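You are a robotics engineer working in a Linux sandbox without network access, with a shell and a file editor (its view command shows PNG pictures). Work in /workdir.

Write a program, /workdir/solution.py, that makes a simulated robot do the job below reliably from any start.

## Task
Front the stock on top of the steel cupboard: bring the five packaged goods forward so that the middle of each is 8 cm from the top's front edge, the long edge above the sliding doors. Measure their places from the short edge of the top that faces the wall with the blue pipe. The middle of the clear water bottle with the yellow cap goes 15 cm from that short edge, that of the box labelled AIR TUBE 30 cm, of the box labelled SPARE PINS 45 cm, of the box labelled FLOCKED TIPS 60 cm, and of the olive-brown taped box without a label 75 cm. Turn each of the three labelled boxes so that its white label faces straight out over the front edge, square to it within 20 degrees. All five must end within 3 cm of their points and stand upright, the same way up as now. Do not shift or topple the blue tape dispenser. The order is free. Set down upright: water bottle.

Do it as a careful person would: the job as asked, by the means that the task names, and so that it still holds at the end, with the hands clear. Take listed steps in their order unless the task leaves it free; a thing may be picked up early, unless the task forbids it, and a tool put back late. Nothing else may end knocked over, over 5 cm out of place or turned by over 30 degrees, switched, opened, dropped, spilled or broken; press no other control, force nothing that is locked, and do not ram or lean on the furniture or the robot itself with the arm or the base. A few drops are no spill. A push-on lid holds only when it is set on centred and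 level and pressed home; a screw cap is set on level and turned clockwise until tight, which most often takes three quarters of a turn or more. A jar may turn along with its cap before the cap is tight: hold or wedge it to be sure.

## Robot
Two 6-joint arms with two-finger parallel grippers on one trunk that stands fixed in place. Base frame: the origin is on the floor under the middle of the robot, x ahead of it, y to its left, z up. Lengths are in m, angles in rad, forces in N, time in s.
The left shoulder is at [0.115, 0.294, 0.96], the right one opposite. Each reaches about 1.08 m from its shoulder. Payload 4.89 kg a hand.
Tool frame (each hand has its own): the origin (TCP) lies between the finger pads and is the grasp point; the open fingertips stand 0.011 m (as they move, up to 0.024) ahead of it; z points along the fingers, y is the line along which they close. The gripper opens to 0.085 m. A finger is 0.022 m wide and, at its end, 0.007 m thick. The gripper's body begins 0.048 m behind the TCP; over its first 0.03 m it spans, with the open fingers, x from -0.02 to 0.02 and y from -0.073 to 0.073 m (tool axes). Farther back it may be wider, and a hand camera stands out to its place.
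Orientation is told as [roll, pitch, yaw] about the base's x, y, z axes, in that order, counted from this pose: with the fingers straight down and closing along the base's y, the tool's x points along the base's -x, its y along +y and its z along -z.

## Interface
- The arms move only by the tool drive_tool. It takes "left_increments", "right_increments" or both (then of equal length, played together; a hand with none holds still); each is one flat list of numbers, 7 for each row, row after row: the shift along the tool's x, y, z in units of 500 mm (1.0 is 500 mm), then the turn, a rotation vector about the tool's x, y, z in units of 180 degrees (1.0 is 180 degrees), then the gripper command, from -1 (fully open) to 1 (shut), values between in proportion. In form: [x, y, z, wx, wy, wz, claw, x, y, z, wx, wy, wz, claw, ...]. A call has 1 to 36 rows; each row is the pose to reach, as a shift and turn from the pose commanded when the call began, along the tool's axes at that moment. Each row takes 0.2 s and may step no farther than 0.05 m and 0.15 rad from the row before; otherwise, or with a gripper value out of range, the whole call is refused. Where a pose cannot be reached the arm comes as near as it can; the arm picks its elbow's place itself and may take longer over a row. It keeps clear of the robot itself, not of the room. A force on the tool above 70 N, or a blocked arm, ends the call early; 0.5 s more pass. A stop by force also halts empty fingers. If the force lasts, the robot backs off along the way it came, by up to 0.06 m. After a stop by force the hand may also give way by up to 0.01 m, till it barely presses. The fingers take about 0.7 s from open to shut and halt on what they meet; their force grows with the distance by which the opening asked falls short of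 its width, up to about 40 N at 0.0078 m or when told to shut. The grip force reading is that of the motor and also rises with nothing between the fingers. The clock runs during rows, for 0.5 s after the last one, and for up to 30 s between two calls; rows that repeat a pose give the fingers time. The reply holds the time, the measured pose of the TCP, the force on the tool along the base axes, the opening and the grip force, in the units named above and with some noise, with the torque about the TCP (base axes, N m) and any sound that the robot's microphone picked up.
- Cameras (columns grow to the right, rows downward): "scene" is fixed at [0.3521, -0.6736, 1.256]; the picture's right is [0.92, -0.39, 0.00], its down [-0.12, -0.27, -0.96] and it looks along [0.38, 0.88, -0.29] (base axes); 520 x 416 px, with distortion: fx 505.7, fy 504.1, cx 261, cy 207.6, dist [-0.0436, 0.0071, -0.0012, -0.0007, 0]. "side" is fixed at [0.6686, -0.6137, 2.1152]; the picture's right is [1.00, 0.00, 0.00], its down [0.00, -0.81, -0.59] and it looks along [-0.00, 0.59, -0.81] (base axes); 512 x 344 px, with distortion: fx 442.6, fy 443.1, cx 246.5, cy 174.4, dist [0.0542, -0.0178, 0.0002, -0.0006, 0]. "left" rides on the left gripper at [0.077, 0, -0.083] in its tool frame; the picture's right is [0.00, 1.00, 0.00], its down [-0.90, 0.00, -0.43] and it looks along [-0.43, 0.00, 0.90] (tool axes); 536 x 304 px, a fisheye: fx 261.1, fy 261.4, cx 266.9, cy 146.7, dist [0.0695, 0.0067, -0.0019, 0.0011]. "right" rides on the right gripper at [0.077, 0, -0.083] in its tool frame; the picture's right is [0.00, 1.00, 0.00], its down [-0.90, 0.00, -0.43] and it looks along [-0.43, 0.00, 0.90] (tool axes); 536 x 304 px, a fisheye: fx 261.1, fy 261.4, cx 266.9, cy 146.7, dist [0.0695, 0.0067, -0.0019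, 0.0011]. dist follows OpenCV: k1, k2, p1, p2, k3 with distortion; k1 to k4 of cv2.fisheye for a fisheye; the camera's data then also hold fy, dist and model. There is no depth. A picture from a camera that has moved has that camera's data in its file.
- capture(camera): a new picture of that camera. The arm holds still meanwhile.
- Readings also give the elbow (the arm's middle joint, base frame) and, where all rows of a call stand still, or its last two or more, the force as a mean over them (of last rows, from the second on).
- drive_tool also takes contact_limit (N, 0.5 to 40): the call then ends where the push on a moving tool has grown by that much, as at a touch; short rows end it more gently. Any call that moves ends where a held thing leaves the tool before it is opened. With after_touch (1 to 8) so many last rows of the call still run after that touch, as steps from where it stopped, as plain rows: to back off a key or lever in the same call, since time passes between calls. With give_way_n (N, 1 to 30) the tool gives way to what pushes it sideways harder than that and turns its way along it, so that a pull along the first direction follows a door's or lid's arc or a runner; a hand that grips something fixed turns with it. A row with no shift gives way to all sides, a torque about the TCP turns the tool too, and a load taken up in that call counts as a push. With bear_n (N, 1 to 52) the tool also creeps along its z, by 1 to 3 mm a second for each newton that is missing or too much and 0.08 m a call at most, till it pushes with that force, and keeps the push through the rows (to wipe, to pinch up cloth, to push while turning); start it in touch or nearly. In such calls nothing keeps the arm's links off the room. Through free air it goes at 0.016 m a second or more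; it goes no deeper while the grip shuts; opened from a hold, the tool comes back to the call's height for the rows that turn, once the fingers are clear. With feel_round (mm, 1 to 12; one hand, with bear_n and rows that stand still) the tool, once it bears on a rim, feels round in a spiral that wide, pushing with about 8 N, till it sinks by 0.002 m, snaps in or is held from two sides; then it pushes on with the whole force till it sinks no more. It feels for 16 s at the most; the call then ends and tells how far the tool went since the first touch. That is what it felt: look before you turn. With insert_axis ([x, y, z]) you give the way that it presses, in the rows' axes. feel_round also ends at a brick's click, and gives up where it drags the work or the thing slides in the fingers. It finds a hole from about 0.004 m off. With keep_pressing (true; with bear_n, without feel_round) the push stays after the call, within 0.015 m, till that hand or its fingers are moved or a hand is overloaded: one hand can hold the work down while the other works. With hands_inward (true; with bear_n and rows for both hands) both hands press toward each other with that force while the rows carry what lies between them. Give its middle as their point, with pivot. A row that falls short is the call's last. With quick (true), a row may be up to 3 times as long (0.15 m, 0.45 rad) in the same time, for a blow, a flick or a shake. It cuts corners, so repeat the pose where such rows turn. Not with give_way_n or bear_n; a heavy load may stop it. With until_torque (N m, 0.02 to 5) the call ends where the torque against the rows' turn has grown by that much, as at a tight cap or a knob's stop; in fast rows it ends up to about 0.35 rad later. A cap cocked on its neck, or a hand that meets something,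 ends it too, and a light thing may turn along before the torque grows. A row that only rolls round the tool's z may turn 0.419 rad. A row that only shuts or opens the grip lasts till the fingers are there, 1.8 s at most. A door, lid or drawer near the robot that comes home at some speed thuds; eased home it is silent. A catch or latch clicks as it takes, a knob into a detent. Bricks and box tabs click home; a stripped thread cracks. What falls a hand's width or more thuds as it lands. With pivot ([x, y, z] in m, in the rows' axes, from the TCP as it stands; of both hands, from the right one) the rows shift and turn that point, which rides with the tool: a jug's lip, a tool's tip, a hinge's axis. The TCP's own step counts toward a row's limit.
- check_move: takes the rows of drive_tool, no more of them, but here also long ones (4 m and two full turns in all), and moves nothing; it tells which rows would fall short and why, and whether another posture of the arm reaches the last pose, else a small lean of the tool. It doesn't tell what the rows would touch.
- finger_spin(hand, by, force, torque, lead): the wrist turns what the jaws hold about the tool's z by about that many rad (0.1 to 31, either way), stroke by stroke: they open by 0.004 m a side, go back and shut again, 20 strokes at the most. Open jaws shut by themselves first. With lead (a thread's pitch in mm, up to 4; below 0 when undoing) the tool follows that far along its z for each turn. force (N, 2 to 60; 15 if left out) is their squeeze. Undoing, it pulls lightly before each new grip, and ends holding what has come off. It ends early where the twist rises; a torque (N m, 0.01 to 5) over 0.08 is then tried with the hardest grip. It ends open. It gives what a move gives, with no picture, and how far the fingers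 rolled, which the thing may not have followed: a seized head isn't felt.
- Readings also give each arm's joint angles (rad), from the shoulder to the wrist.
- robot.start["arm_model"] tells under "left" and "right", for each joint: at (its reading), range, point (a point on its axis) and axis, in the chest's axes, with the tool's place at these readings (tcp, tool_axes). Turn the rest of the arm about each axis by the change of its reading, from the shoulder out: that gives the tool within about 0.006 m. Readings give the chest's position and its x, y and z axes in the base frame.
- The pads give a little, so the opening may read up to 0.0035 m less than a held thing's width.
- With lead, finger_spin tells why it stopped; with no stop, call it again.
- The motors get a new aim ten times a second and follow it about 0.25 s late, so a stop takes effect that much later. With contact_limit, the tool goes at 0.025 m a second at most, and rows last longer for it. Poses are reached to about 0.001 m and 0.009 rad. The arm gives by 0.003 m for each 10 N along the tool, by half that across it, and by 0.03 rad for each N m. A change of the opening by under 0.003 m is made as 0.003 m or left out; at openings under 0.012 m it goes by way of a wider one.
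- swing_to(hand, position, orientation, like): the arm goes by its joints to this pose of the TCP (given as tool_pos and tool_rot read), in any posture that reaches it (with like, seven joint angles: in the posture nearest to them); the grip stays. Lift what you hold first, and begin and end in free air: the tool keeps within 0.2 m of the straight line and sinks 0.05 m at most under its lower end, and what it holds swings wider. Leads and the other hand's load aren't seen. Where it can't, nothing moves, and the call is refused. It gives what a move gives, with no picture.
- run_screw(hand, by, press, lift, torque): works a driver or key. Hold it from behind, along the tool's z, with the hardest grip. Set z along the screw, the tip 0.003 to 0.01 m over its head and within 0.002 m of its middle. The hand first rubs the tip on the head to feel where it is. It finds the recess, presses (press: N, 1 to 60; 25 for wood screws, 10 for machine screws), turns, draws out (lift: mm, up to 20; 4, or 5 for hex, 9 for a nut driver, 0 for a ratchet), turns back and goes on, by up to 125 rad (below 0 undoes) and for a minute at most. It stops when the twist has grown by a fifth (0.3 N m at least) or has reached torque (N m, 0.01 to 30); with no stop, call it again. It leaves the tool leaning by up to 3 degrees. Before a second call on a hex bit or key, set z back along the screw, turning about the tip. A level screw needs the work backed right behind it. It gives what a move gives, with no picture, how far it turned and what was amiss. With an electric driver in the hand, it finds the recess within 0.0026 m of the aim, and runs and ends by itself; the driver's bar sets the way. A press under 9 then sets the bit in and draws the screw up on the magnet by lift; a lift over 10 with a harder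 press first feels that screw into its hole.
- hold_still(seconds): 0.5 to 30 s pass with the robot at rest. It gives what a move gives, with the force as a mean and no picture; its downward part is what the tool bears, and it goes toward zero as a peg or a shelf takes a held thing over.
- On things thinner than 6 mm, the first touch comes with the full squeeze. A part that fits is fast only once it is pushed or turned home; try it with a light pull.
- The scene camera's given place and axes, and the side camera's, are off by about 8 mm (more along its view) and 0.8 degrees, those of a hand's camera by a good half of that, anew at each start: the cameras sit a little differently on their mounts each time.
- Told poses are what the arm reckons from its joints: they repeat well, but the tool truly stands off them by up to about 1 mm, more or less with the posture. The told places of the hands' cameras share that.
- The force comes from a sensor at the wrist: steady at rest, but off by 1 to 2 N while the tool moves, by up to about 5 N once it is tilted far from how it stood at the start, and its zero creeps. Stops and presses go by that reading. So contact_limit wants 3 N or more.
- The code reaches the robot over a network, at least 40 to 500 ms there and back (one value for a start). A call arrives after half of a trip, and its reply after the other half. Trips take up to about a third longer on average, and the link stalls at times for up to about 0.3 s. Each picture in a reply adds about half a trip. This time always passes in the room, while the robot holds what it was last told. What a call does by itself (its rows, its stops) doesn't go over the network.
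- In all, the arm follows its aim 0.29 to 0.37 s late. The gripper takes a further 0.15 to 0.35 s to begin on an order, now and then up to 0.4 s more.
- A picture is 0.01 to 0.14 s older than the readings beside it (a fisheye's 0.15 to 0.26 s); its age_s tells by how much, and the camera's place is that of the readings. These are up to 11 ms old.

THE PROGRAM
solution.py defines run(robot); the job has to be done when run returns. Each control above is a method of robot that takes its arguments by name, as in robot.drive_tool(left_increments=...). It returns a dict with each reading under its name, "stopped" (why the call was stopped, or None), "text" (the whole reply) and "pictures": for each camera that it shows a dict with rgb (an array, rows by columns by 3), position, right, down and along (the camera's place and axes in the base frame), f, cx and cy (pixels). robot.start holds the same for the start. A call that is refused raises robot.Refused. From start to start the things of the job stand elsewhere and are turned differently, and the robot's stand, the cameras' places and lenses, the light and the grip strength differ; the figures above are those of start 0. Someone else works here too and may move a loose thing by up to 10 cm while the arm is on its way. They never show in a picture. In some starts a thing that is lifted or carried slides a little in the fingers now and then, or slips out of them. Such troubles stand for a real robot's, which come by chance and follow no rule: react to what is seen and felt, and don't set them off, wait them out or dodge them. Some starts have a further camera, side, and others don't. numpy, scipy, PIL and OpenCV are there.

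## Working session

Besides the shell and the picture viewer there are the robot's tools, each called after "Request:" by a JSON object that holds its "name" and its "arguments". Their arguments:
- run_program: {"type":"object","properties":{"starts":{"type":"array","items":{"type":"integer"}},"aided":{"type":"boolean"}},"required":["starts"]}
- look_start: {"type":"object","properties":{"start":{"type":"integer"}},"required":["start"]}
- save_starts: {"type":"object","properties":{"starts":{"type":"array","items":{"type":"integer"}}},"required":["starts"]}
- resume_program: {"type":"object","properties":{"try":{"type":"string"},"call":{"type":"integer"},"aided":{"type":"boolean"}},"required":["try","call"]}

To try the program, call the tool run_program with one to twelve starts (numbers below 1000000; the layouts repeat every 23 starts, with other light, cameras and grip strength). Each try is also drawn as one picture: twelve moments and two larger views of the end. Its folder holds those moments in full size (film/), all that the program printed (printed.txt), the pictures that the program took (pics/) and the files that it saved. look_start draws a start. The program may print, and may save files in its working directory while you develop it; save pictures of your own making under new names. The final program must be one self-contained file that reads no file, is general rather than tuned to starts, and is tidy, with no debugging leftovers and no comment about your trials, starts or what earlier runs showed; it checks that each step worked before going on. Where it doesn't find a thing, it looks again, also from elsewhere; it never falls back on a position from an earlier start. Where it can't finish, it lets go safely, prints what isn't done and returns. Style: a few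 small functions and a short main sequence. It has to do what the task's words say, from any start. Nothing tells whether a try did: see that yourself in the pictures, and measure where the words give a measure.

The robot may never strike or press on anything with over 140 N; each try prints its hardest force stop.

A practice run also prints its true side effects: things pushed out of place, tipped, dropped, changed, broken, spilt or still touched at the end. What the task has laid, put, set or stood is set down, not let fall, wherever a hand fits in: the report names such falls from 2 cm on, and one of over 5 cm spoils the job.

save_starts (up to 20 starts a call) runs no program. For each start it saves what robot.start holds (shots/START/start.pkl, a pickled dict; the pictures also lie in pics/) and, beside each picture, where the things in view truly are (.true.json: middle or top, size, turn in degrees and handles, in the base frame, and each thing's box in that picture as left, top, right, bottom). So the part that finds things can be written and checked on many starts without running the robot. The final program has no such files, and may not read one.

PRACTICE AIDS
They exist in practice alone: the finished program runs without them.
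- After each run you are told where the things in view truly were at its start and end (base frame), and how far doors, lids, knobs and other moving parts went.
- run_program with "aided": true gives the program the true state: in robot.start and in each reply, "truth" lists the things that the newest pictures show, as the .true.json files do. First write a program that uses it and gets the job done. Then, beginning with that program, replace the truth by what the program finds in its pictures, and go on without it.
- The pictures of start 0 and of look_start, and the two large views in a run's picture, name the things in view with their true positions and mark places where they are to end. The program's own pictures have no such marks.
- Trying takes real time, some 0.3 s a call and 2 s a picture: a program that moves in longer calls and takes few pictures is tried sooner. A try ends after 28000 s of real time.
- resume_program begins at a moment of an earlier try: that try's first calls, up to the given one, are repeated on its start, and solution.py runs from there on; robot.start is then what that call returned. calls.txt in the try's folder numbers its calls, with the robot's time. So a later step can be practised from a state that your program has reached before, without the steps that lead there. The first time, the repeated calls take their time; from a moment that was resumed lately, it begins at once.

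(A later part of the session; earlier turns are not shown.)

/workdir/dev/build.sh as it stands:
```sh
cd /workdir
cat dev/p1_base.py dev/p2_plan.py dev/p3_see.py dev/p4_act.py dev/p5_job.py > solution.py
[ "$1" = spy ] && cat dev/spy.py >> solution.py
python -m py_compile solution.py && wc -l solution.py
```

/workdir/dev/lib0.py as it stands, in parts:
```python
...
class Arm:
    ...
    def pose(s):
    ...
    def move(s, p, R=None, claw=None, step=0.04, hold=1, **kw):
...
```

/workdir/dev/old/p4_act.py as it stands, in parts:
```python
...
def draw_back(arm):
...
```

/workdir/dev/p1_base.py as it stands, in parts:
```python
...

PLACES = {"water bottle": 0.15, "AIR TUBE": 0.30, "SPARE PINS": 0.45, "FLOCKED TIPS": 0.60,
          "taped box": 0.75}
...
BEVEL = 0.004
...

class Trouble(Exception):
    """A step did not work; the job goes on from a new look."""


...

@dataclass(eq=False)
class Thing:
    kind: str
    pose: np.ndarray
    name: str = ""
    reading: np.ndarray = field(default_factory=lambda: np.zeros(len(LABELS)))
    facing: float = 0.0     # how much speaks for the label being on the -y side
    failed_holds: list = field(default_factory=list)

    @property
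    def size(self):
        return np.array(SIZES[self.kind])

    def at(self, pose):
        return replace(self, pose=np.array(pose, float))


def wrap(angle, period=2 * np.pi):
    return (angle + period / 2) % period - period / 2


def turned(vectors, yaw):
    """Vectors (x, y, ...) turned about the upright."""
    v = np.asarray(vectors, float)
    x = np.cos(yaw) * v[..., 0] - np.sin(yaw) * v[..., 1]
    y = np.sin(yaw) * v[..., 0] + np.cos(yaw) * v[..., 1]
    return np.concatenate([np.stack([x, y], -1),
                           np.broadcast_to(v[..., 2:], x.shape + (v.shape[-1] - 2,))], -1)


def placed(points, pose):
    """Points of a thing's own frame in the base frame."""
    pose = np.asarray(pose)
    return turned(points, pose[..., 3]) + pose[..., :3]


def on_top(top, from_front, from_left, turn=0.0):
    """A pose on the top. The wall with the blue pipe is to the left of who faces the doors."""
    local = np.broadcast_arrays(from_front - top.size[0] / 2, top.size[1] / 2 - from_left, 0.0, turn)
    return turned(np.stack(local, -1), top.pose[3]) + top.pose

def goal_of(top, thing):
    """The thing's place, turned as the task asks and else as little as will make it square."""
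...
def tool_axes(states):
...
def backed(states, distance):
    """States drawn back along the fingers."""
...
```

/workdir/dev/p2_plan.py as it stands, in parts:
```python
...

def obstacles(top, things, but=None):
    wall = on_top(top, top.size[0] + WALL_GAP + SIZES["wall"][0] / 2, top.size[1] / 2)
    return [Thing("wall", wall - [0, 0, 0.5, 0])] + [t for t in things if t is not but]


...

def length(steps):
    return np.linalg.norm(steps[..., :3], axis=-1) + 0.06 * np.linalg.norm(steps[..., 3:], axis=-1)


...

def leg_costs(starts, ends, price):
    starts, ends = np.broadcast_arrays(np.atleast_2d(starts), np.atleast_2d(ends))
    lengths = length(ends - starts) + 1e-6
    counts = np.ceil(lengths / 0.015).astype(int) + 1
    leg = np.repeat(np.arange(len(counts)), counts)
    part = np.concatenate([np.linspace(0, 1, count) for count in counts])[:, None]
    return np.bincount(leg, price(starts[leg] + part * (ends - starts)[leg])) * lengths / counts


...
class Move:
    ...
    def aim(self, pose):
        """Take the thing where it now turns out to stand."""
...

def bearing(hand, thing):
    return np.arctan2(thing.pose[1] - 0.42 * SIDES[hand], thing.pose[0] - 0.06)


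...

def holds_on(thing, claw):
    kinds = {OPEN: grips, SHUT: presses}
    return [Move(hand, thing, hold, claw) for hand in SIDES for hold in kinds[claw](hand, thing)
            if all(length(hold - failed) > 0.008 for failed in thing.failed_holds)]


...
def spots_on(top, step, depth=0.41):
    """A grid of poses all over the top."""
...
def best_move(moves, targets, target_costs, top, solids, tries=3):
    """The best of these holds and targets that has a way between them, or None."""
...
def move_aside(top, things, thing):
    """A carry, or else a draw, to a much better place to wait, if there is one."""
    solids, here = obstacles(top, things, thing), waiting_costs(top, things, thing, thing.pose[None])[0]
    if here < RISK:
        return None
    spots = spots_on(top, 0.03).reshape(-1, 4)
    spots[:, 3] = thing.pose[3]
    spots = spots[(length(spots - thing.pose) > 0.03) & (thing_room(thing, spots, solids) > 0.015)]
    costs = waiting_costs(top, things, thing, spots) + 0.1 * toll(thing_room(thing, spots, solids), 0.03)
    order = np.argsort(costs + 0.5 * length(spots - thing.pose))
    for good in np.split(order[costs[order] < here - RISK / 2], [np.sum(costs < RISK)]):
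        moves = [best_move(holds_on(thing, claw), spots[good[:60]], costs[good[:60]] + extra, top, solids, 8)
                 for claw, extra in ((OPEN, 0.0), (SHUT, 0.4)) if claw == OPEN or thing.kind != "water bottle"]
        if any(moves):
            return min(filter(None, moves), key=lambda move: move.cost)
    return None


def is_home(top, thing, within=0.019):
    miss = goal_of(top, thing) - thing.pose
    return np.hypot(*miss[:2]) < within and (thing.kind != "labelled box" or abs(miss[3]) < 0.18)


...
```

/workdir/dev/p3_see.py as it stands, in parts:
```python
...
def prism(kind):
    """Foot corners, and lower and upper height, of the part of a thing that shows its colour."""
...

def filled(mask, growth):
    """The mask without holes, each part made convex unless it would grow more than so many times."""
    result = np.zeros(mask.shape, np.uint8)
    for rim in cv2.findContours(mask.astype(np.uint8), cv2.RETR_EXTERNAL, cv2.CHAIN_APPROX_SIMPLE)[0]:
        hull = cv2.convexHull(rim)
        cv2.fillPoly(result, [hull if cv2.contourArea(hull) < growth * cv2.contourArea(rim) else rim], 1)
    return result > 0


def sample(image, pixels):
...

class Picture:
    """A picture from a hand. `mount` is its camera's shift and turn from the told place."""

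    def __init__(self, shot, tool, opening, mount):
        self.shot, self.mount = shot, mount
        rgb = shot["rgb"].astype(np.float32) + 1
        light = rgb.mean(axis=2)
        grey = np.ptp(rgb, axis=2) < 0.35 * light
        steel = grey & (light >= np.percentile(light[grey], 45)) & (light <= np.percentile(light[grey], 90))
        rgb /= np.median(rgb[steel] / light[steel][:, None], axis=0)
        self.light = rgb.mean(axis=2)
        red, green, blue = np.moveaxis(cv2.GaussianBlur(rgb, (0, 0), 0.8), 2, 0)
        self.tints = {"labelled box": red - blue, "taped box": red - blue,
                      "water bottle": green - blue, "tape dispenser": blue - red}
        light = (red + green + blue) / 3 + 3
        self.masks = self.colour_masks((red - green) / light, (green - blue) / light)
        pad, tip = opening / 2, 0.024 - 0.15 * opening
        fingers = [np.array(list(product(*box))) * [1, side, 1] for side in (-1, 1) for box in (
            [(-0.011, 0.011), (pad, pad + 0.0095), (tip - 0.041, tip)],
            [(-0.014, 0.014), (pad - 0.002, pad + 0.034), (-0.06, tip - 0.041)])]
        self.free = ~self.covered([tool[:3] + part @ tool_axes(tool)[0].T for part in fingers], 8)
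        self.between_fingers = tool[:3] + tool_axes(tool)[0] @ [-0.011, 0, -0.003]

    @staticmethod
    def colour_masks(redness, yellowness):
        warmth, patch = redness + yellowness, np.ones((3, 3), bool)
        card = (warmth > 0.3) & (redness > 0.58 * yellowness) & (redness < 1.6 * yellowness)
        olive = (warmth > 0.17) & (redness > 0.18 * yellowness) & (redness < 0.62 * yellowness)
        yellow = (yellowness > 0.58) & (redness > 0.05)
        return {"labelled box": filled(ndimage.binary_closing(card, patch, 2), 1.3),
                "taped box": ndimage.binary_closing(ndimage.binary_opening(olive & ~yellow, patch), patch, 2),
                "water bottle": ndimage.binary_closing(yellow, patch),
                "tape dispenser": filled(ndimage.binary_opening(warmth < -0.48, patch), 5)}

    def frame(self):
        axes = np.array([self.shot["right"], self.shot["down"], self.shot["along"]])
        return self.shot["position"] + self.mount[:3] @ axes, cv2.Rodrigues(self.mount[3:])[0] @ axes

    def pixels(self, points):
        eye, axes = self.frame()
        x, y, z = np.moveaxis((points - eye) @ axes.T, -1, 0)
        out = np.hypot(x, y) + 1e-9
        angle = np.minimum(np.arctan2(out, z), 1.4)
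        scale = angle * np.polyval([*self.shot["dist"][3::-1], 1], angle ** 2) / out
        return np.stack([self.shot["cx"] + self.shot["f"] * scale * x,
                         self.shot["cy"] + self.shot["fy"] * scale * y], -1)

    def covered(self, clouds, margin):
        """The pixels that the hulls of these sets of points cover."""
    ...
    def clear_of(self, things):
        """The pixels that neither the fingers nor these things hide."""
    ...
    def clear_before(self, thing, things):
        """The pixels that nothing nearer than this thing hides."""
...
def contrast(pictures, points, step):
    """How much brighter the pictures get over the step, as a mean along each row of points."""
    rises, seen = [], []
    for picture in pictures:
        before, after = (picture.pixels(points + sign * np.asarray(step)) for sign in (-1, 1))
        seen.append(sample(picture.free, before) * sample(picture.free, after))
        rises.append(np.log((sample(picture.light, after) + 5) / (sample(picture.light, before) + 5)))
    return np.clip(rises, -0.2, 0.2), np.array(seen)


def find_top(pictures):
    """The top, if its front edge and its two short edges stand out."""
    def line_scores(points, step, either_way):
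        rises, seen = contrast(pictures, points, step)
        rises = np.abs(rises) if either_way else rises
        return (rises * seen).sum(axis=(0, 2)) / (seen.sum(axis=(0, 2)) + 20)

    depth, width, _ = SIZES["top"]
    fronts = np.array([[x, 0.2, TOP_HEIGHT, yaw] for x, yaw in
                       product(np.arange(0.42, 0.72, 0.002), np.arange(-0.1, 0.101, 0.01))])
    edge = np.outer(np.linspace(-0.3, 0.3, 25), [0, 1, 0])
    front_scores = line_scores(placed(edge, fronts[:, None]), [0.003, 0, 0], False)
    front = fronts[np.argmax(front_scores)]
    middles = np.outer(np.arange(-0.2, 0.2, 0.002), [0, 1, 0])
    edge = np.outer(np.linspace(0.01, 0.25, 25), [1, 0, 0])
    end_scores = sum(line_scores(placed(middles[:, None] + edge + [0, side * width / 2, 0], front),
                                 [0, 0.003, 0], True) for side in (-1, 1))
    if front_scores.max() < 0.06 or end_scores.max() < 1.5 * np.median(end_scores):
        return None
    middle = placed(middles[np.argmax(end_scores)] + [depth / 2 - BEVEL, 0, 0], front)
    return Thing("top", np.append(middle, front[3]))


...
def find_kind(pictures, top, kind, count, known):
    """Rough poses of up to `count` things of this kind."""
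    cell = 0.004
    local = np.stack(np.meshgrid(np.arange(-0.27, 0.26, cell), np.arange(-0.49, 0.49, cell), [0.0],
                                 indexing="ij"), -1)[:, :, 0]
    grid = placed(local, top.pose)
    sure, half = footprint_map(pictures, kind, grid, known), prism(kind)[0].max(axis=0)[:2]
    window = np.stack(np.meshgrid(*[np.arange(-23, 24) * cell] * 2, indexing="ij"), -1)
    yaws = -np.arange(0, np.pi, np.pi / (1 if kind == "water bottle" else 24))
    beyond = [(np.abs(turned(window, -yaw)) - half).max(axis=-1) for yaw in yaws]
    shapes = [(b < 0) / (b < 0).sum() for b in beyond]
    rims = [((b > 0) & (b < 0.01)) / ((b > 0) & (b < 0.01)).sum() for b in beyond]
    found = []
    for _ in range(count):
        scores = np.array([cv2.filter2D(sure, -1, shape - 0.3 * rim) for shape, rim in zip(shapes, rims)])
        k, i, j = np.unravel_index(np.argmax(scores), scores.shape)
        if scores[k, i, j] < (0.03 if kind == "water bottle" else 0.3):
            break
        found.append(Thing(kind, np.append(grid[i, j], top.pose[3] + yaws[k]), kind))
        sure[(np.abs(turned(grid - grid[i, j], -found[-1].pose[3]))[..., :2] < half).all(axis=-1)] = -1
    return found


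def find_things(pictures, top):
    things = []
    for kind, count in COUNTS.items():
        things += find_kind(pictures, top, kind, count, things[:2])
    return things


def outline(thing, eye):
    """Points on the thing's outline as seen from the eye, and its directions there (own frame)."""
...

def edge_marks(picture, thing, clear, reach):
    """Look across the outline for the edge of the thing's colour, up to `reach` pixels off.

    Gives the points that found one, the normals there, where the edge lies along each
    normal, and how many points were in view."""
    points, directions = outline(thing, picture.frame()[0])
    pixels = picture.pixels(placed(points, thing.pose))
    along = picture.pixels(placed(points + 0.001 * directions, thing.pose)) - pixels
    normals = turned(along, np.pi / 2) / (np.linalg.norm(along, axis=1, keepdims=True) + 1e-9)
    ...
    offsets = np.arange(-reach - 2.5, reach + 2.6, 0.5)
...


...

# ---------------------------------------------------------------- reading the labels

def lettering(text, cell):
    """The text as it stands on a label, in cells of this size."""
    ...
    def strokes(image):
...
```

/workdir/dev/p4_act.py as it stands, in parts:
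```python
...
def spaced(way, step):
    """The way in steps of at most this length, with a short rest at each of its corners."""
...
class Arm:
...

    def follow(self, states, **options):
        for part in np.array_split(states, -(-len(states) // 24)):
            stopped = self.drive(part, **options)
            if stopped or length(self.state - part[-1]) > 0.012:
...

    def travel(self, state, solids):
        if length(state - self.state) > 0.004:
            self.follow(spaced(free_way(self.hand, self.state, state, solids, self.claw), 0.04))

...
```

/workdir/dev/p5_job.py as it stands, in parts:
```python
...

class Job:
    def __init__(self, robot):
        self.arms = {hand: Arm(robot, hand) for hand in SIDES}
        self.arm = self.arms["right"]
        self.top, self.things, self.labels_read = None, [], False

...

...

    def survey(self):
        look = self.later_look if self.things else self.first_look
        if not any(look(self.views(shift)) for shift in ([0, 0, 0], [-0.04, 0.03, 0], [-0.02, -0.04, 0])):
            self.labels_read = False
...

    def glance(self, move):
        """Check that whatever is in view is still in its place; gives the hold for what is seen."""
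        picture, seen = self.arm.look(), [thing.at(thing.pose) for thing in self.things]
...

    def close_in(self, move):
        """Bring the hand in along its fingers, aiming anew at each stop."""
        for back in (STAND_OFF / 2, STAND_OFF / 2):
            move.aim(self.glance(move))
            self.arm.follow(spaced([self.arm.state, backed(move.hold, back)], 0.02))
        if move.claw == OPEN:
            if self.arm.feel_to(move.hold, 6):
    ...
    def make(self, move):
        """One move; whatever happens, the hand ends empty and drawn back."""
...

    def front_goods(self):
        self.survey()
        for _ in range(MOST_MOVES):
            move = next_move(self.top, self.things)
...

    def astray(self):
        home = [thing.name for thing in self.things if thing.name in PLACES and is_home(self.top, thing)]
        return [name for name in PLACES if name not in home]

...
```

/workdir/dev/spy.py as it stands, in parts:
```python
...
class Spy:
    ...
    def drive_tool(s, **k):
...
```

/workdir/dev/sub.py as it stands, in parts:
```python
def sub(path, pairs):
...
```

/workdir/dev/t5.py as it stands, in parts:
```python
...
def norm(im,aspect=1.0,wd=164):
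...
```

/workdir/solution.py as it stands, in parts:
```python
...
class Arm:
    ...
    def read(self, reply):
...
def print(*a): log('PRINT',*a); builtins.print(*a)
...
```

```bash
cd /workdir; for s in 39 33; do grep -A14 "^MOVE.*water" runs/012_start$s/log.txt | cut -c1-200; done; grep -h "^SURVEY" runs/012*/log.txt | sed 's/.*tape di \([^ ]*\) .*/\1/' | uniq | tr '\n' ' '; grep -h "^  top" runs/01[12]*/log.txt | cut -c1-60
```

```text
MOVE #67 left water bottle 0.085 [ 0.955  0.555  1.104  0.15   0.082 -0.544] [[0.955, 0.555, 0.92, 0.01], [0.616, 0.551, 0.92, 0.01]] cpu 13
  glance water b 0.9,0.4,0
  glance water b 2.3,0.3,0
  glance water b 7.0,1.0,0
   #75 155.4 l 1 claw 0.0240 [0.9537, 0.5536, 1.1046] w 0.0307 32.0 F [-0.9, -0.1, 0.3]  
   #76 157.0 l 4 claw 0.0240 [0.9544, 0.555, 1.1231] w 0.0307 33.0 F [-0.8, -0.5, -4.1]  
   truth: water bottle [0.952, 0.554, 1.007] -150.0 -> [0.952, 0.554, 1.025] -150.0 tilt 0
   #77 171.5 l 18 claw 0.0240 [0.6172, 0.5492, 1.1257] w 0.0307 32.7 F [-0.5, -1.1, -3.7]  
   truth: water bottle [0.952, 0.554, 1.025] -150.0 -> [0.614, 0.548, 1.028] -148.0 tilt 1
   #78 174.4 l 13 claw 0.0240 [0.6172, 0.5492, 1.105] w 0.0307 31.5 F [-1.1, -0.8, -2.0] stopped in row 11 (left hand): the force on the tool changed by as much as was asked; the commanded pose now li
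   truth: water bottle [0.614, 0.548, 1.028] -148.0 -> [0.613, 0.549, 1.007] -148.0 tilt 1
SURVEY #86 3 pics water b -2.7,2.2,0 | tape di 2.3,-2.0,-3 | taped b 1.4,1.0,0 | SPARE P -2.3,-0.0,1 | FLOCKED -1.3,0.3,1 | AIR TUB -1.3,3.0,1 read True
MOVE #86 left taped box 0.085 [ 0.905  0.112  0.931  1.578 -0.5   -0.004] [[0.905, 0.112, 0.92, -1.563], [0.777, 0.047, 0.92, -1.561], [0.673, -0.059, 0.92, -1.563], [0.622, -0.049, 0.92, -1.561]] cpu
  glance taped b -0.7,0.7,0
  glance taped b -0.6,1.2,0
MOVE #67 left water bottle 0.085 [ 0.902  0.521  1.104  0.12   0.036 -0.298] [[0.902, 0.521, 0.92, 0.01], [0.667, 0.499, 0.92, 0.01]] cpu 13
  glance water b 1.0,0.4,0
  glance water b 1.8,0.5,0
  glance water b 3.8,1.0,0
   #75 157.1 l 1 claw 0.0240 [0.9013, 0.5237, 1.1043] w 0.0308 34.4 F [0.8, -0.5, -0.3]  
   #76 158.8 l 4 claw 0.0240 [0.901, 0.5238, 1.123] w 0.0308 34.0 F [0.8, -0.7, -4.5]  
   truth: water bottle [0.899, 0.523, 1.006] 66.0 -> [0.899, 0.523, 1.025] 66.0 tilt 0
   #77 169.3 l 13 claw 0.0240 [0.6673, 0.499, 1.1247] w 0.0308 33.5 F [0.7, -0.7, -4.2]  
   truth: water bottle [0.899, 0.523, 1.025] 66.0 -> [0.664, 0.499, 1.027] 66.0 tilt 0
   #78 172.3 l 13 claw 0.0240 [0.667, 0.4996, 1.1042] w 0.0308 33.5 F [0.1, -0.4, -2.5] stopped in row 12 (left hand): the force on the tool changed by as much as was asked; the commanded pose now lie
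   truth: water bottle [0.664, 0.499, 1.027] 66.0 -> [0.664, 0.499, 1.007] 66.0 tilt 0
SURVEY #84 2 pics water b -0.6,0.6,0 | tape di 5.0,-2.2,2 | taped b 1.0,-0.5,0 | AIR TUB -1.3,-0.8,1 | FLOCKED 0.5,-1.9,-0 | SPARE P -0.4,-1.1,-0 read True
MOVE #84 right FLOCKED TIPS 0.085 [ 0.887 -0.043  0.939 -2.095  0.216 -0.125] [[0.887, -0.043, 0.92, -2.095], [0.672, 0.049, 0.92, -1.561]] cpu 15
  glance FLOCKED 0.0,-0.7,0
  glance FLOCKED -0.0,-1.0,0
4.3,1.4,-1 4.2,-0.2,-0 4.7,-4.4,-1 3.3,-0.8,2 3.1,-5.4,-2 5.0,-2.2,2 2.3,-2.0,-3 4.7,-0.2,0 6.0,-3.2,-0 5.2,0.0,-1 3.9,-2.8,-0 3.2,-0.4,1   top [ 0.815  0.2    0.9   -0.   ] [0.816, 0.2, 0.9] [array
  top [ 0.765  0.198  0.9   -0.   ] [0.766, 0.2, 0.9] [array
  top [0.764 0.252 0.9   0.01 ] [0.766, 0.25, 0.9] [array([-
  top [ 0.767  0.2    0.9   -0.   ] [0.766, 0.2, 0.9] [array
  top [ 0.765  0.148  0.9   -0.   ] [0.766, 0.15, 0.9] [arra
  top [ 0.767  0.25   0.9   -0.   ] [0.766, 0.25, 0.9] [arra
  top [0.764 0.252 0.9   0.01 ] [0.766, 0.25, 0.9] [array([-
  top [ 0.765  0.15   0.9   -0.   ] [0.766, 0.15, 0.9] [arra
  top [0.767 0.152 0.9   0.01 ] [0.766, 0.15, 0.9] [array([ 
  top [0.767 0.25  0.9   0.01 ] [0.766, 0.25, 0.9] [array([ 
  top [0.767 0.25  0.9   0.01 ] [0.766, 0.25, 0.9] [array([ 
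  top [0.766 0.15  0.9   0.01 ] [0.766, 0.15, 0.9] [array([ 
  top [0.764 0.252 0.9   0.01 ] [0.766, 0.25, 0.9] [array([-
  top [ 0.815  0.152  0.9   -0.   ] [0.816, 0.15, 0.9] [arra
  top [ 0.817  0.15   0.9   -0.   ] [0.816, 0.15, 0.9] [arra
  top [ 0.815  0.25   0.9   -0.   ] [0.816, 0.25, 0.9] [arra
  top [ 0.767  0.15   0.9   -0.   ] [0.766, 0.15, 0.9] [arra
  top [0.815 0.2   0.9   0.01 ] [0.816, 0.2, 0.9] [array([-1
  top [0.764 0.252 0.9   0.01 ] [0.766, 0.25, 0.9] [array([-
  top [0.815 0.202 0.9   0.01 ] [0.816, 0.2, 0.9] [array([-1
  top [0.767 0.25  0.9   0.01 ] [0.766, 0.25, 0.9] [array([-
  top [ 0.767  0.25   0.9   -0.   ] [0.766, 0.25, 0.9] [arra
  top [ 0.815  0.148  0.9   -0.   ] [0.816, 0.15, 0.9] [arra
  top [ 0.815  0.25   0.9   -0.   ] [0.816, 0.25, 0.9] [arra
```

```bash
cd /workdir; sh dev/build.sh; awk 'length>105 {print FILENAME":"FNR": "length": "$0}' dev/p[1-5]_*.py; python -m pyflakes solution.py 2>&1 | head; python - <<'E'
import ast,re
src=open('solution.py').read(); t=ast.parse(src)
names=[n.name for n in ast.walk(t) if isinstance(n,(ast.FunctionDef,ast.ClassDef))]+[x.id for n in t.body if isinstance(n,ast.Assign) for tg in n.targets for x in ast.walk(tg) if isinstance(x,ast.Name)]
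print('unused',[n for n in names if len(re.findall(r'\b%s\b'%n,src))<2])
print('long',[(n.name,n.end_lineno-n.lineno+1) for n in ast.walk(t) if isinstance(n,ast.FunctionDef) and n.end_lineno-n.lineno>19])
E
```

```text
1048 solution.py
dev/p1_base.py:45: 106:              (0.68, 0.56, 1.27, -1.3, 0.3), (0.42, 0.34, 1.26, 0.0, 0.45), (0.66, 0.16, 1.26, 1.3, 0.15)],
dev/p1_base.py:46: 107:     "right": [(0.50, 0.11, 1.28, 0.0, 0.33), (0.59, -0.08, 1.30, 0.3, 0.3), (0.68, -0.26, 1.29, 1.3, 0.35),
dev/p1_base.py:136: 108:     return np.r_[state[:2] + turned((thing.pose - hold[:4])[:2], turn), thing.pose[2], thing.pose[3] + turn]
dev/p2_plan.py:218: 117:     vias = [[*spot[:2], start[2], yaw] for spot in spots_on(top, 0.035).reshape(-1, 4) for yaw in {start[3], end[3]}]
dev/p2_plan.py:290: 109:         moves = [best_move(holds_on(thing, claw), spots[good[:60]], costs[good[:60]] + extra, top, solids, 8)
dev/p2_plan.py:291: 111:                  for claw, extra in ((OPEN, 0.0), (SHUT, 0.4)) if claw == OPEN or thing.kind != "water bottle"]
dev/p3_see.py:46: 108:         steel = grey & (light >= np.percentile(light[grey], 45)) & (light <= np.percentile(light[grey], 90))
dev/p3_see.py:68: 110:                 "taped box": ndimage.binary_closing(ndimage.binary_opening(olive & ~yellow, patch), patch, 2),
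dev/p3_see.py:103: 115:         return self.clear_of([t for t in things if distance(t) < distance(thing) and thing.kind != "water bottle"])
dev/p3_see.py:171: 106:         scores = np.array([cv2.filter2D(sure, -1, shape - 0.3 * rim) for shape, rim in zip(shapes, rims)])
dev/p3_see.py:245: 111:     points = placed(np.concatenate([ring * scale + [0, 0, height] for scale in (0.25, 0.5, 0.75)]), thing.pose)
dev/p3_see.py:263: 113:     fingers = [(picture, Thing("fingers", np.zeros(4)), *finger_mark(picture)) for picture in pictures if mounts]
dev/p3_see.py:269: 107:         marks = [(*pair, *edge_marks(*pair, clear, reach)) for pair, clear in zip(pairs, clears)] + fingers
dev/p3_see.py:275: 108:                 if values is mark[1].pose or (values is mark[0].mount and mark[1].kind != "tape dispenser"):
dev/p3_see.py:279: 112:             weights = {"tape dispenser": 0.4, "fingers": 6}.get(mark[1].kind, 1) / np.hypot(1, 4 * miss / reach)
dev/p3_see.py:310: 110:     face = np.stack([-side * right, np.full(right.shape, side * box.size[1] / 2), box.size[2] / 2 - down], -1)
dev/p3_see.py:322: 107:         texts = [strokes(ndimage.gaussian_filter(lettering(text, cell), blur)) for text in LABELS.values()]
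dev/p4_act.py:39: 106:             reply = self.robot.drive_tool(**{self.hand + "_increments": rows.ravel().tolist()}, **options)
dev/p4_act.py:49: 108:                 raise Trouble("the %s hand did not get there: %s" % (self.hand, stopped or "it fell short"))
dev/p5_job.py:11: 108:         good, in_view = colour_share(pictures, thing, things) if thing.kind == "tape dispenser" else support
dev/p5_job.py:29: 116:             shares = [colour_share(pictures, t, [other for other in found if other is not new]) for t in (old, new)]
dev/p5_job.py:45: 109:             arm.follow(spaced([arm.state, np.r_[arm.state[:2], arm.rest[2], arm.state[3:]], arm.rest], 0.04))
dev/p5_job.py:91: 106:         if not any(look(self.views(shift)) for shift in ([0, 0, 0], [-0.04, 0.03, 0], [-0.02, -0.04, 0])):
dev/p5_job.py:128: 113:             arm.follow(spaced([arm.state, backed(arm.state, (arm.state[2] - ready[2]) / arm.axes[2, 2])], 0.025))
python3.13: No module named pyflakes
unused ['run']
long [('arm_balls', 21), ('find_top', 21), ('find_kind', 21), ('edge_marks', 22), ('fit', 36), ('read_side', 22)]
```

```bash
cd /workdir; export OMP_NUM_THREADS=1 OPENBLAS_NUM_THREADS=1; mkdir -p dev/v2; cp dev/p[1-5]_*.py dev/v2/; (python dev/t14.py 012_start23 012_start47 011_start13 > dev/ref_see.txt 2>&1 & python dev/t_plan.py | sed 's/ [0-9]*s / /' > dev/ref_plan.txt; wait); python - <<'E'
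import sys; sys.path.insert(0,'dev')
from sub import sub
s=open('dev/p1_base.py').read()
i,j=s.index('PLACES = '),s.index('class Trouble')
s=s[:i]+'''# The task: places from the short edge and from the front edge, and what the labels say.
PLACES = {"water bottle": 0.15, "AIR TUBE": 0.30, "SPARE PINS": 0.45, "FLOCKED TIPS": 0.60,
          "taped box": 0.75}
FROM_FRONT = 0.08
LABELS = {"AIR TUBE": "AIR TUBE 6 MM", "SPARE PINS": "SPARE PINS", "FLOCKED TIPS": "FLOCKED TIPS"}

# The things and the cupboard.
COUNTS = {"water bottle": 1, "tape dispenser": 1, "taped box": 1, "labelled box": 3}
SIZES = {"water bottle": (0.064, 0.064, 0.216), "labelled box": (0.11, 0.065, 0.06),
         "taped box": (0.11, 0.075, 0.05), "tape dispenser": (0.15, 0.058, 0.072),
         "top": (0.45, 0.90, 0.0), "wall": (0.4, 3.0, 1.5)}
TOP_HEIGHT, TOP_BEVEL, WALL_GAP = 0.90, 0.004, 0.008
CAP_WIDTH, TEXT_WIDTH = 0.032, 0.082

# The handling.
OPEN, SHUT = 0.085, 0.0
BOX_SQUEEZE, CAP_SQUEEZE = 0.0042, 0.008    # so much less than the width is asked; cartons dent
LIFT, HIGH_LIFT = 0.02, 0.095               # carrying round the other things, or over them
STAND_OFF = 0.10                            # the last, straight part of the way to a hold
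LEAST_GAP = 0.004
BERTH = {"tape dispenser": 1.6}             # so many times more room is kept round it
RISK = 6.0                                  # the cost of what may lead to a carry over things
MOST_MOVES = 24

# The robot. A view is x, y, z, yaw and tilt of the hand.
SIDES = {"left": 1, "right": -1}
DOWN = np.diag([-1.0, 1.0, -1.0])
VIEWS = {"left": [(0.52, 0.24, 1.32, 0.0, 0.3), (0.61, 0.42, 1.29, -0.3, 0.3),
                  (0.56, 0.02, 1.28, 0.3, 0.35), (0.68, 0.56, 1.27, -1.3, 0.3),
                  (0.42, 0.34, 1.26, 0.0, 0.45), (0.66, 0.16, 1.26, 1.3, 0.15)],
         "right": [(0.50, 0.11, 1.28, 0.0, 0.33), (0.59, -0.08, 1.30, 0.3, 0.3),
                   (0.68, -0.26, 1.29, 1.3, 0.35), (0.42, 0.02, 1.26, 0.0, 0.45),
                   (0.62, -0.05, 1.25, -1.2, 0.1)]}
VIEW_SHIFTS = [(0, 0, 0), (-0.04, 0.03, 0), (-0.02, -0.04, 0)]


'''+s[j:]
open('dev/p1_base.py','w').write(s)
sub('dev/p1_base.py',[
('''    return np.r_[state[:2] + turned((thing.pose - hold[:4])[:2], turn), thing.pose[2], thing.pose[3] + turn]
''','''    middle = state[:2] + turned(thing.pose[:2] - hold[:2], turn)
    return np.r_[middle, thing.pose[2], thing.pose[3] + turn]
'''),
('''    facing: float = 0.0     # how much speaks for the label being on the -y side
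''','''    facing: float = 0.0     # how much speaks for the label being on the -y side
'''),
('''class Thing:
    kind: str
''','''class Thing:
    """`reading` tells for each of the LABELS how well it matches what was seen of the box."""
    kind: str
'''),
])
sub('dev/p2_plan.py',[
('''    vias = [[*spot[:2], start[2], yaw] for spot in spots_on(top, 0.035).reshape(-1, 4) for yaw in {start[3], end[3]}]
''','''    vias = [[*spot[:2], start[2], yaw]
            for spot, yaw in product(spots_on(top, 0.035).reshape(-1, 4), {start[3], end[3]})]
'''),
('''    order = np.argsort(costs + 0.5 * length(spots - thing.pose))
    for good in np.split(order[costs[order] < here - RISK / 2], [np.sum(costs < RISK)]):
        moves = [best_move(holds_on(thing, claw), spots[good[:60]], costs[good[:60]] + extra, top, solids, 8)
                 for claw, extra in ((OPEN, 0.0), (SHUT, 0.4)) if claw == OPEN or thing.kind != "water bottle"]
''','''    order = np.argsort(costs + 0.5 * length(spots - thing.pose))
    better = order[costs[order] < here - RISK / 2]
    claws = {OPEN: 0.0} if thing.kind == "water bottle" else {OPEN: 0.0, SHUT: 0.4}
    for good in (better[costs[better] < RISK][:60], better[costs[better] >= RISK][:60]):
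        moves = [best_move(holds_on(thing, claw), spots[good], costs[good] + extra, top, solids, tries=8)
                 for claw, extra in claws.items()]
'''),
('''def is_home(top, thing, within=0.019):
    miss = goal_of(top, thing) - thing.pose
    return np.hypot(*miss[:2]) < within and''','''def is_home(top, thing):
    """Well within what the task allows, to leave room for the error of the cameras."""
    miss = goal_of(top, thing) - thing.pose
    return np.hypot(*miss[:2]) < 0.019 and'''),
('''def leg_costs(starts, ends, price):
''','''def leg_costs(starts, ends, price):
    """The costs of straight legs, from the price of a metre at points along them."""
'''),
('''def holds_on(thing, claw):
''','''def holds_on(thing, claw):
    """Each hand's holds on the thing, but for those that have failed."""
'''),
('''def obstacles(top, things, but=None):
''','''def obstacles(top, things, but=None):
    """The wall behind the top, and the things."""
'''),
('''def length(steps):
''','''def length(steps):
    """The lengths of steps between poses or states, with a radian counted as 6 cm."""
'''),
('''def bearing(hand, thing):
''','''def bearing(hand, thing):
    """The direction from the hand's shoulder to the thing."""
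'''),
])
s=open('dev/p3_see.py').read()
i,j=s.index('def edge_marks'),s.index('# ---------------------------------------------------------------- reading the labels')
s=s[:i]+'''@dataclass
class Marks:
    """Points of a thing (own frame), and where along its normal a picture shows each of them."""
    picture: Picture
    thing: Thing
    points: np.ndarray
    normals: np.ndarray
    edges: np.ndarray
    in_view: int

    def misses(self):
        pixels = self.picture.pixels(placed(self.points, self.thing.pose))
        return np.sum(pixels * self.normals, axis=1) - self.edges

    def slopes(self, values, k):
        """How the misses change with one entry of the thing's pose or of the camera's mount."""
        gauges_mount = values is self.picture.mount and self.thing.kind != "tape dispenser"
        if values is not self.thing.pose and not gauges_mount:
            return np.zeros(len(self.edges))
        values[k] += 1e-5
        shifted = self.misses()
        values[k] -= 1e-5
        return (shifted - self.misses()) / 1e-5


def edge_marks(picture, thing, clear, reach):
    """Look across the outline for the edge of the thing's colour, up to `reach` pixels off."""
    points, directions = outline(thing, picture.frame()[0])
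    pixels = picture.pixels(placed(points, thing.pose))
    along = picture.pixels(placed(points + 0.001 * directions, thing.pose)) - pixels
    normals = turned(along, np.pi / 2) / (np.linalg.norm(along, axis=1, keepdims=True) + 1e-9)
    normals *= np.sign(np.sum(normals * (pixels - pixels.mean(axis=0)), axis=1))[:, None]
    offsets = np.arange(-reach - 2.5, reach + 2.6, 0.5)
    lines = pixels[:, None] + offsets[:, None] * normals[:, None]
    tint, inside = sample(picture.tints[thing.kind], lines), sample(picture.masks[thing.kind], lines)
    falls = tint[:, 3:-7] - tint[:, 7:-3]
    at_rim = inside[:, :-10] * (1 - inside[:, 10:])
    best = np.clip(np.argmax(falls * at_rim, axis=1), 1, falls.shape[1] - 2)
    before, peak, after = (falls[np.arange(len(best)), best + k] for k in (-1, 0, 1))
    between = np.clip((after - before) / np.maximum(2 * peak - before - after, 1e-3), -1, 1)
    edges = np.sum(pixels * normals, axis=1) + offsets[best + 5] + 0.25 * between
    in_view = sample(clear, lines).all(axis=1)
    good = in_view & (peak > 3) & at_rim.any(axis=1)
    return Marks(picture, thing, points[good], normals[good], edges[good], in_view.sum())


def finger_mark(picture):
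    """The point midway between the dark fingertips, which ties the camera to its hand."""
    column, row = picture.pixels(picture.between_fingers).astype(int)
    line = picture.light[row - 2:row + 3].mean(axis=0)
    dark = np.flatnonzero(line < 0.55 * np.median(line[column - 60:column + 60]))
    middle = (dark[dark < column].max(initial=0) + dark[dark > column].min(initial=len(line))) / 2
    return Marks(picture, Thing("fingers", np.zeros(4)), picture.between_fingers[None],
                 np.array([[1.0, 0.0]]), np.array([middle]), 1)


def fit_step(all_marks, unknowns, reach):
    """One damped least-squares step. Far misses count for less; mounts are drawn to zero."""
    rows = [np.diag([1 / spread for _, _, spread in unknowns])]
    wanted = [[-values[k] / spread if len(values) == 6 else 0.0 for values, k, spread in unknowns]]
    for marks in all_marks:
        trust = {"tape dispenser": 0.4, "fingers": 6}.get(marks.thing.kind, 1)
        weights = trust / np.hypot(1, 4 * marks.misses() / reach)
        rows.append(np.transpose([weights * marks.slopes(values, k) for values, k, _ in unknowns]))
        wanted.append(-weights * marks.misses())
    step = np.linalg.lstsq(np.concatenate(rows), np.concatenate(wanted), rcond=None)[0]
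    for (values, k, _), change in zip(unknowns, step):
        values[k] += change


def fit(pictures, things, mounts=()):
    """Move the things' poses, and these camera mounts, till the outlines lie on the edges.

    Gives for each thing how many outline points then lie on an edge and how many are in view."""
    unknowns = [(thing.pose, k, 0.03) for thing in things for k in (0, 1)]
    unknowns += [(thing.pose, 3, 0.3) for thing in things if thing.kind != "water bottle"]
    unknowns += [(mount, k, 0.004 if k < 3 else 0.008) for mount in mounts for k in range(6)]
    sights = [(picture, thing, picture.clear_of(may_hide(thing, things)))
              for picture, thing in product(pictures, things)]
    fingers = [finger_mark(picture) for picture in pictures if mounts]
    for reach in (12, 10, 7, 5, 3, 3, 3):
        all_marks = [edge_marks(*sight, reach) for sight in sights]
        fit_step(all_marks + fingers, unknowns, reach)
    return {thing: np.sum([(np.sum(np.abs(marks.misses()) < 2), marks.in_view)
                           for marks in all_marks if marks.thing is thing], axis=0) for thing in things}


def colour_share(pictures, thing, things):
    """How many of some points on the thing show its colour, and how many are in view."""
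    ring, low, high = prism(thing.kind)
    ring = ring[::4] if thing.kind == "water bottle" else ring
    height = high if thing.kind.endswith("box") else (low + high) / 2
    points = np.concatenate([ring * scale + [0, 0, height] for scale in (0.25, 0.5, 0.75)])
    shown = in_view = 0
    for picture in pictures:
        pixels = picture.pixels(placed(points, thing.pose))
        seen = sample(picture.clear_before(thing, things), pixels)
        shown += np.sum(seen * sample(picture.masks[thing.kind], pixels))
        in_view += np.sum(seen)
    return shown, in_view


'''+s[j:]
open('dev/p3_see.py','w').write(s)
sub('dev/p3_see.py',[
('depth / 2 - BEVEL','depth / 2 - TOP_BEVEL'),
('''def filled(mask''','''def may_hide(thing, things):
    """The other things, or none for the bottle, whose cap stands above them all."""
    return [] if thing.kind == "water bottle" else [other for other in things if other is not thing]


def filled(mask'''),
('''class Picture:
''','''def balanced(rgb):
    """The picture without its colour cast, judged by the grey steel."""
    rgb = rgb.astype(np.float32) + 1
    light = rgb.mean(axis=2)
    grey = np.ptp(rgb, axis=2) < 0.35 * light
    low, high = np.percentile(light[grey], [45, 90])
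    steel = grey & (light >= low) & (light <= high)
    return rgb / np.median(rgb[steel] / light[steel][:, None], axis=0)


def colour_masks(redness, yellowness):
    """For each kind of thing the pixels that have its colour."""
    warmth, patch = redness + yellowness, np.ones((3, 3), bool)
    card = (warmth > 0.3) & (redness > 0.58 * yellowness) & (redness < 1.6 * yellowness)
    yellow = (yellowness > 0.58) & (redness > 0.05)
    olive = (warmth > 0.17) & (redness > 0.18 * yellowness) & (redness < 0.62 * yellowness) & ~yellow
    return {"labelled box": filled(ndimage.binary_closing(card, patch, 2), 1.3),
            "taped box": ndimage.binary_closing(ndimage.binary_opening(olive, patch), patch, 2),
            "water bottle": ndimage.binary_closing(yellow, patch),
            "tape dispenser": filled(ndimage.binary_opening(warmth < -0.48, patch), 5)}


def finger_corners(opening):
    """The corners of four blocks in the tool frame that hold the fingers."""
    pad, tip = opening / 2, 0.024 - 0.15 * opening
    blocks = [[(-0.011, 0.011), (pad, pad + 0.0095), (tip - 0.041, tip)],
              [(-0.014, 0.014), (pad - 0.002, pad + 0.034), (-0.06, tip - 0.041)]]
    return np.array([np.array(list(product(*block))) * [1, side, 1]
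                     for side, block in product((-1, 1), blocks)])


class Picture:
'''),
('''        rgb = shot["rgb"].astype(np.float32) + 1
        light = rgb.mean(axis=2)
        grey = np.ptp(rgb, axis=2) < 0.35 * light
        steel = grey & (light >= np.percentile(light[grey], 45)) & (light <= np.percentile(light[grey], 90))
        rgb /= np.median(rgb[steel] / light[steel][:, None], axis=0)
''','''        rgb = balanced(shot["rgb"])
'''),
('self.masks = self.colour_masks(','self.masks = colour_masks('),
('''        pad, tip = opening / 2, 0.024 - 0.15 * opening
        fingers = [np.array(list(product(*box))) * [1, side, 1] for side in (-1, 1) for box in (
            [(-0.011, 0.011), (pad, pad + 0.0095), (tip - 0.041, tip)],
            [(-0.014, 0.014), (pad - 0.002, pad + 0.034), (-0.06, tip - 0.041)])]
        self.free = ~self.covered([tool[:3] + part @ tool_axes(tool)[0].T for part in fingers], 8)
''','''        self.free = ~self.covered(tool[:3] + finger_corners(opening) @ tool_axes(tool)[0].T, 8)
'''),
('''    @staticmethod
    def colour_masks(redness, yellowness):
        warmth, patch = redness + yellowness, np.ones((3, 3), bool)
        card = (warmth > 0.3) & (redness > 0.58 * yellowness) & (redness < 1.6 * yellowness)
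        olive = (warmth > 0.17) & (redness > 0.18 * yellowness) & (redness < 0.62 * yellowness)
        yellow = (yellowness > 0.58) & (redness > 0.05)
        return {"labelled box": filled(ndimage.binary_closing(card, patch, 2), 1.3),
                "taped box": ndimage.binary_closing(ndimage.binary_opening(olive & ~yellow, patch), patch, 2),
                "water bottle": ndimage.binary_closing(yellow, patch),
                "tape dispenser": filled(ndimage.binary_opening(warmth < -0.48, patch), 5)}

    def frame(self):
''','''    def frame(self):
        """The camera's true place and axes."""
'''),
('''    def pixels(self, points):
''','''    def pixels(self, points):
        """Where the fisheye shows these points."""
'''),
('''        return self.clear_of([t for t in things if distance(t) < distance(thing) and thing.kind != "water bottle"])
''','''        return self.clear_of([t for t in may_hide(thing, things) if distance(t) < distance(thing)])
'''),
('''    """How much brighter the pictures get over the step, as a mean along each row of points."""''','''    """How much brighter each picture gets over the step at these points, and which it shows."""'''),
('''    shapes = [(b < 0) / (b < 0).sum() for b in beyond]
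    rims = [((b > 0) & (b < 0.01)) / ((b > 0) & (b < 0.01)).sum() for b in beyond]
''','''    parts = [(b < 0, (b > 0) & (b < 0.01)) for b in beyond]
    stencils = [foot / foot.sum() - 0.3 * rim / rim.sum() for foot, rim in parts]
'''),
('cv2.filter2D(sure, -1, shape - 0.3 * rim) for shape, rim in zip(shapes, rims)])','cv2.filter2D(sure, -1, stencil) for stencil in stencils])'),
('''def find_things(pictures, top):
''','''def find_things(pictures, top):
    """The bottle and the dispenser come first, as they may hide parts of the boxes."""
'''),
('''    face = np.stack([-side * right, np.full(right.shape, side * box.size[1] / 2), box.size[2] / 2 - down], -1)
''','''    face = np.stack([-side * right, 0 * right, -down], -1) + box.size * [0, side, 1] / 2
'''),
('''        texts = [strokes(ndimage.gaussian_filter(lettering(text, cell), blur)) for text in LABELS.values()]
        scores = np.array([cv2.matchTemplate(ink, text, cv2.TM_CCOEFF_NORMED).max() for text in texts])
''','''        texts = [ndimage.gaussian_filter(lettering(text, cell), blur) for text in LABELS.values()]
        scores = np.array([cv2.matchTemplate(ink, strokes(t), cv2.TM_CCOEFF_NORMED).max() for t in texts])
'''),
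])
sub('dev/p4_act.py',[
('''        try:
            reply = self.robot.drive_tool(**{self.hand + "_increments": rows.ravel().tolist()}, **options)
        except self.robot.Refused as refusal:
            raise Trouble("a move was refused: %s" % refusal)
''','''        options[self.hand + "_increments"] = rows.ravel().tolist()
        try:
            reply = self.robot.drive_tool(**options)
        except self.robot.Refused as refusal:
            raise Trouble("a move was refused: %s" % refusal) from refusal
'''),
('''    def follow(self, states, **options):
''','''    def follow(self, states, **options):
        """Go through these states and check that the hand gets there."""
'''),
('''raise Trouble("the %s hand did not get there: %s" % (self.hand, stopped or "it fell short"))''','''raise Trouble("the %s hand %s" % (self.hand, "was stopped" if stopped else "fell short"))'''),
('''    def travel(self, state, solids):
''','''    def draw_back(self, height):
        """Go back along the fingers up to this height."""
        distance = (self.state[2] - height) / self.axes[2, 2]
        self.follow(spaced([self.state, backed(self.state, distance)], 0.025))

    def travel(self, state, solids):
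'''),
])
sub('dev/p5_job.py',[
('''        good, in_view = colour_share(pictures, thing, things) if thing.kind == "tape dispenser" else support
''','''        rounded = thing.kind == "tape dispenser"
        good, in_view = colour_share(pictures, thing, things) if rounded else support
'''),
('''            shares = [colour_share(pictures, t, [other for other in found if other is not new]) for t in (old, new)]
''','''            shares = [colour_share(pictures, t, may_hide(new, found)) for t in (old, new)]
'''),
('''            arm.follow(spaced([arm.state, np.r_[arm.state[:2], arm.rest[2], arm.state[3:]], arm.rest], 0.04))
''','''            raised = np.r_[arm.state[:2], arm.rest[2], arm.state[3:]]
            arm.follow(spaced([arm.state, raised, arm.rest], 0.04))
'''),
('for shift in ([0, 0, 0], [-0.04, 0.03, 0], [-0.02, -0.04, 0])):','for shift in VIEW_SHIFTS):'),
('''    def survey(self):
''','''    def survey(self):
        """Find all the things anew, from other places if the first ones don't show them."""
'''),
('''            arm.follow(spaced([arm.state, backed(arm.state, (arm.state[2] - ready[2]) / arm.axes[2, 2])], 0.025))
''','''            arm.draw_back(ready[2])
'''),
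('''still in its place; gives the hold for what is seen."""''','''still in its place; gives the pose of the move's thing."""'''),
('''        for back in (STAND_OFF / 2, STAND_OFF / 2):
            move.aim(self.glance(move))
            self.arm.follow(spaced([self.arm.state, backed(move.hold, back)], 0.02))
''','''        for _ in range(2):
            move.aim(self.glance(move))
            self.arm.follow(spaced([self.arm.state, backed(move.hold, STAND_OFF / 2)], 0.02))
'''),
('''"""Bring the hand in along its fingers, aiming anew at each stop."""''','''"""Aim, come halfway in, aim again; open fingers then feel their way round the thing."""'''),
('''    def front_goods(self):
''','''    def front_goods(self):
        """Move and look in turn till no move is left to make."""
'''),
('''    def astray(self):
''','''    def astray(self):
        """The names of the goods that the last look did not show in place."""
'''),
('''class Job:
''','''class Job:
    """The two arms, and what the last look showed."""

'''),
])
E
sh dev/build.sh; awk 'length>106 {print FILENAME":"FNR": "length": "$0}' dev/p[1-5]_*.py; (python dev/t14.py 012_start23 012_start47 011_start13 > dev/new_see.txt 2>&1 & python dev/t_plan.py | sed 's/ [0-9]*s / /' > dev/new_plan.txt; wait); diff dev/ref_see.txt dev/new_see.txt && echo see same; diff dev/ref_plan.txt dev/new_plan.txt && echo plan same; cut -c1-200 dev/new_see.txt; grep -c True dev/new_plan.txt; grep -c HIGH dev/new_plan.txt
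```

```text
1118 solution.py
see same
plan same
012_start23 [-1.511  2.207  0.    10.   ] [array([-4.518, -1.135, -8.276,  3.027, -2.413,  6.781]), array([-0.918,  2.203, -5.763,  2.896, -3.376,  2.262])] True [np.float64(7.0), np.float64(4.0), np.
   water b 2.4,1.8,0 | tape di 4.3,1.4,-1 | taped b 0.1,1.7,1 | SPARE P -1.4,0.0,0 | AIR TUB -0.1,0.5,-0 | FLOCKED 0.2,0.7,1
   lateral lSP -0.6 lSP 0.4 lwa 0.3 lwa 0.6 lwa 0.5 lAI 1.1 lAI 1.1 lAI 1.3 lSP -0.9 lSP -0.5 lSP -0.8 lta 1.4 lta 1.6 lta 1.3 lFL 0.7 lFL 0.4 lta -0.1 lta -0.0 lta -0.0 lFL 1.1 lFL 1.2 lFL 1.3
012_start47 [-1. -2.  0. -0.] [array([-2.721,  0.84 , -0.047,  0.011,  0.844, -4.737]), array([-1.775, -0.233, -4.796, -3.604, -5.681, -2.361])] False [np.float64(8.4), np.float64(2.4), np.float64(0.8
   water b -1.0,-0.2,0 | tape di 3.9,-2.8,-0 | taped b 0.8,-1.2,0 | SPARE P -0.6,-1.6,0 | AIR TUB -0.4,-0.4,-0 | FLOCKED 0.2,-1.7,0
      share tape dispenser 7.0 9.0
   lateral lwa -0.9 lwa -0.7 lwa -0.7 lSP -1.4 lSP -1.0 lSP -0.9 lAI 0.4 lAI 0.3 lAI 0.6 lta -1.1 lta -1.0 lta -0.4 lta -0.2 lta -1.3 lta -1.1 lta -0.9 lta -1.0 lta -0.7 rFL 0.1 rFL 0.2 lFL 1.8 lFL 1.
011_start13 [ 1.  0.  0. -0.] [array([-2.339,  0.39 , 10.474,  1.897,  6.005, -2.97 ]), array([-3.081,  5.151,  3.971,  0.68 ,  9.957,  3.091])] True [np.float64(8.0), np.float64(8.0), np.float64(2.0)
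   water b -0.2,-0.8,0 | tape di -10.7,-5.2,-4 | taped b -1.2,-1.3,1 | SPARE P -0.9,-1.9,-0 | FLOCKED -0.7,-0.8,1 | AIR TUB -0.2,-2.0,-0
   lateral lwa -1.3 lwa -0.8 lwa -1.1 lSP -0.2 lSP 0.1 lSP -0.1 lAI -0.4 lAI 1.4 lFL 0.6 lFL 0.6 lFL 0.6 lAI -0.8 lAI -0.9 lAI -0.9 lta -0.8 lta -1.2 lta 0.4 lta 0.7 lta 0.8
23
0
```

```bash
cd /workdir; sh dev/build.sh; grep -n "open(\|pickle\|truth\|SPY\|log(" solution.py; md5sum solution.py; tail -20 solution.py
```

```text
1118 solution.py
598:        rises.append(np.log((sample(picture.light, after) + 5) / (sample(picture.light, before) + 5)))
f65f5cce5be654dc702f999f39d4d106  solution.py

    def astray(self):
        """The names of the goods that the last look did not show in place."""
        home = [thing.name for thing in self.things if thing.name in PLACES and is_home(self.top, thing)]
        return [name for name in PLACES if name not in home]


def run(robot):
    job = Job(robot)
    for step in (job.raise_arms, job.front_goods, job.park):
        try:
            step()
        except Trouble as trouble:
            print("Stopped: %s." % trouble)
    if job.astray():
        print("Not done, not seen in place: %s." % ", ".join(job.astray()))
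    elif not job.labels_read:
        print("Not done: the last look could not confirm every thing and label.")
    else:
        print("Done: all five goods are fronted.")
```

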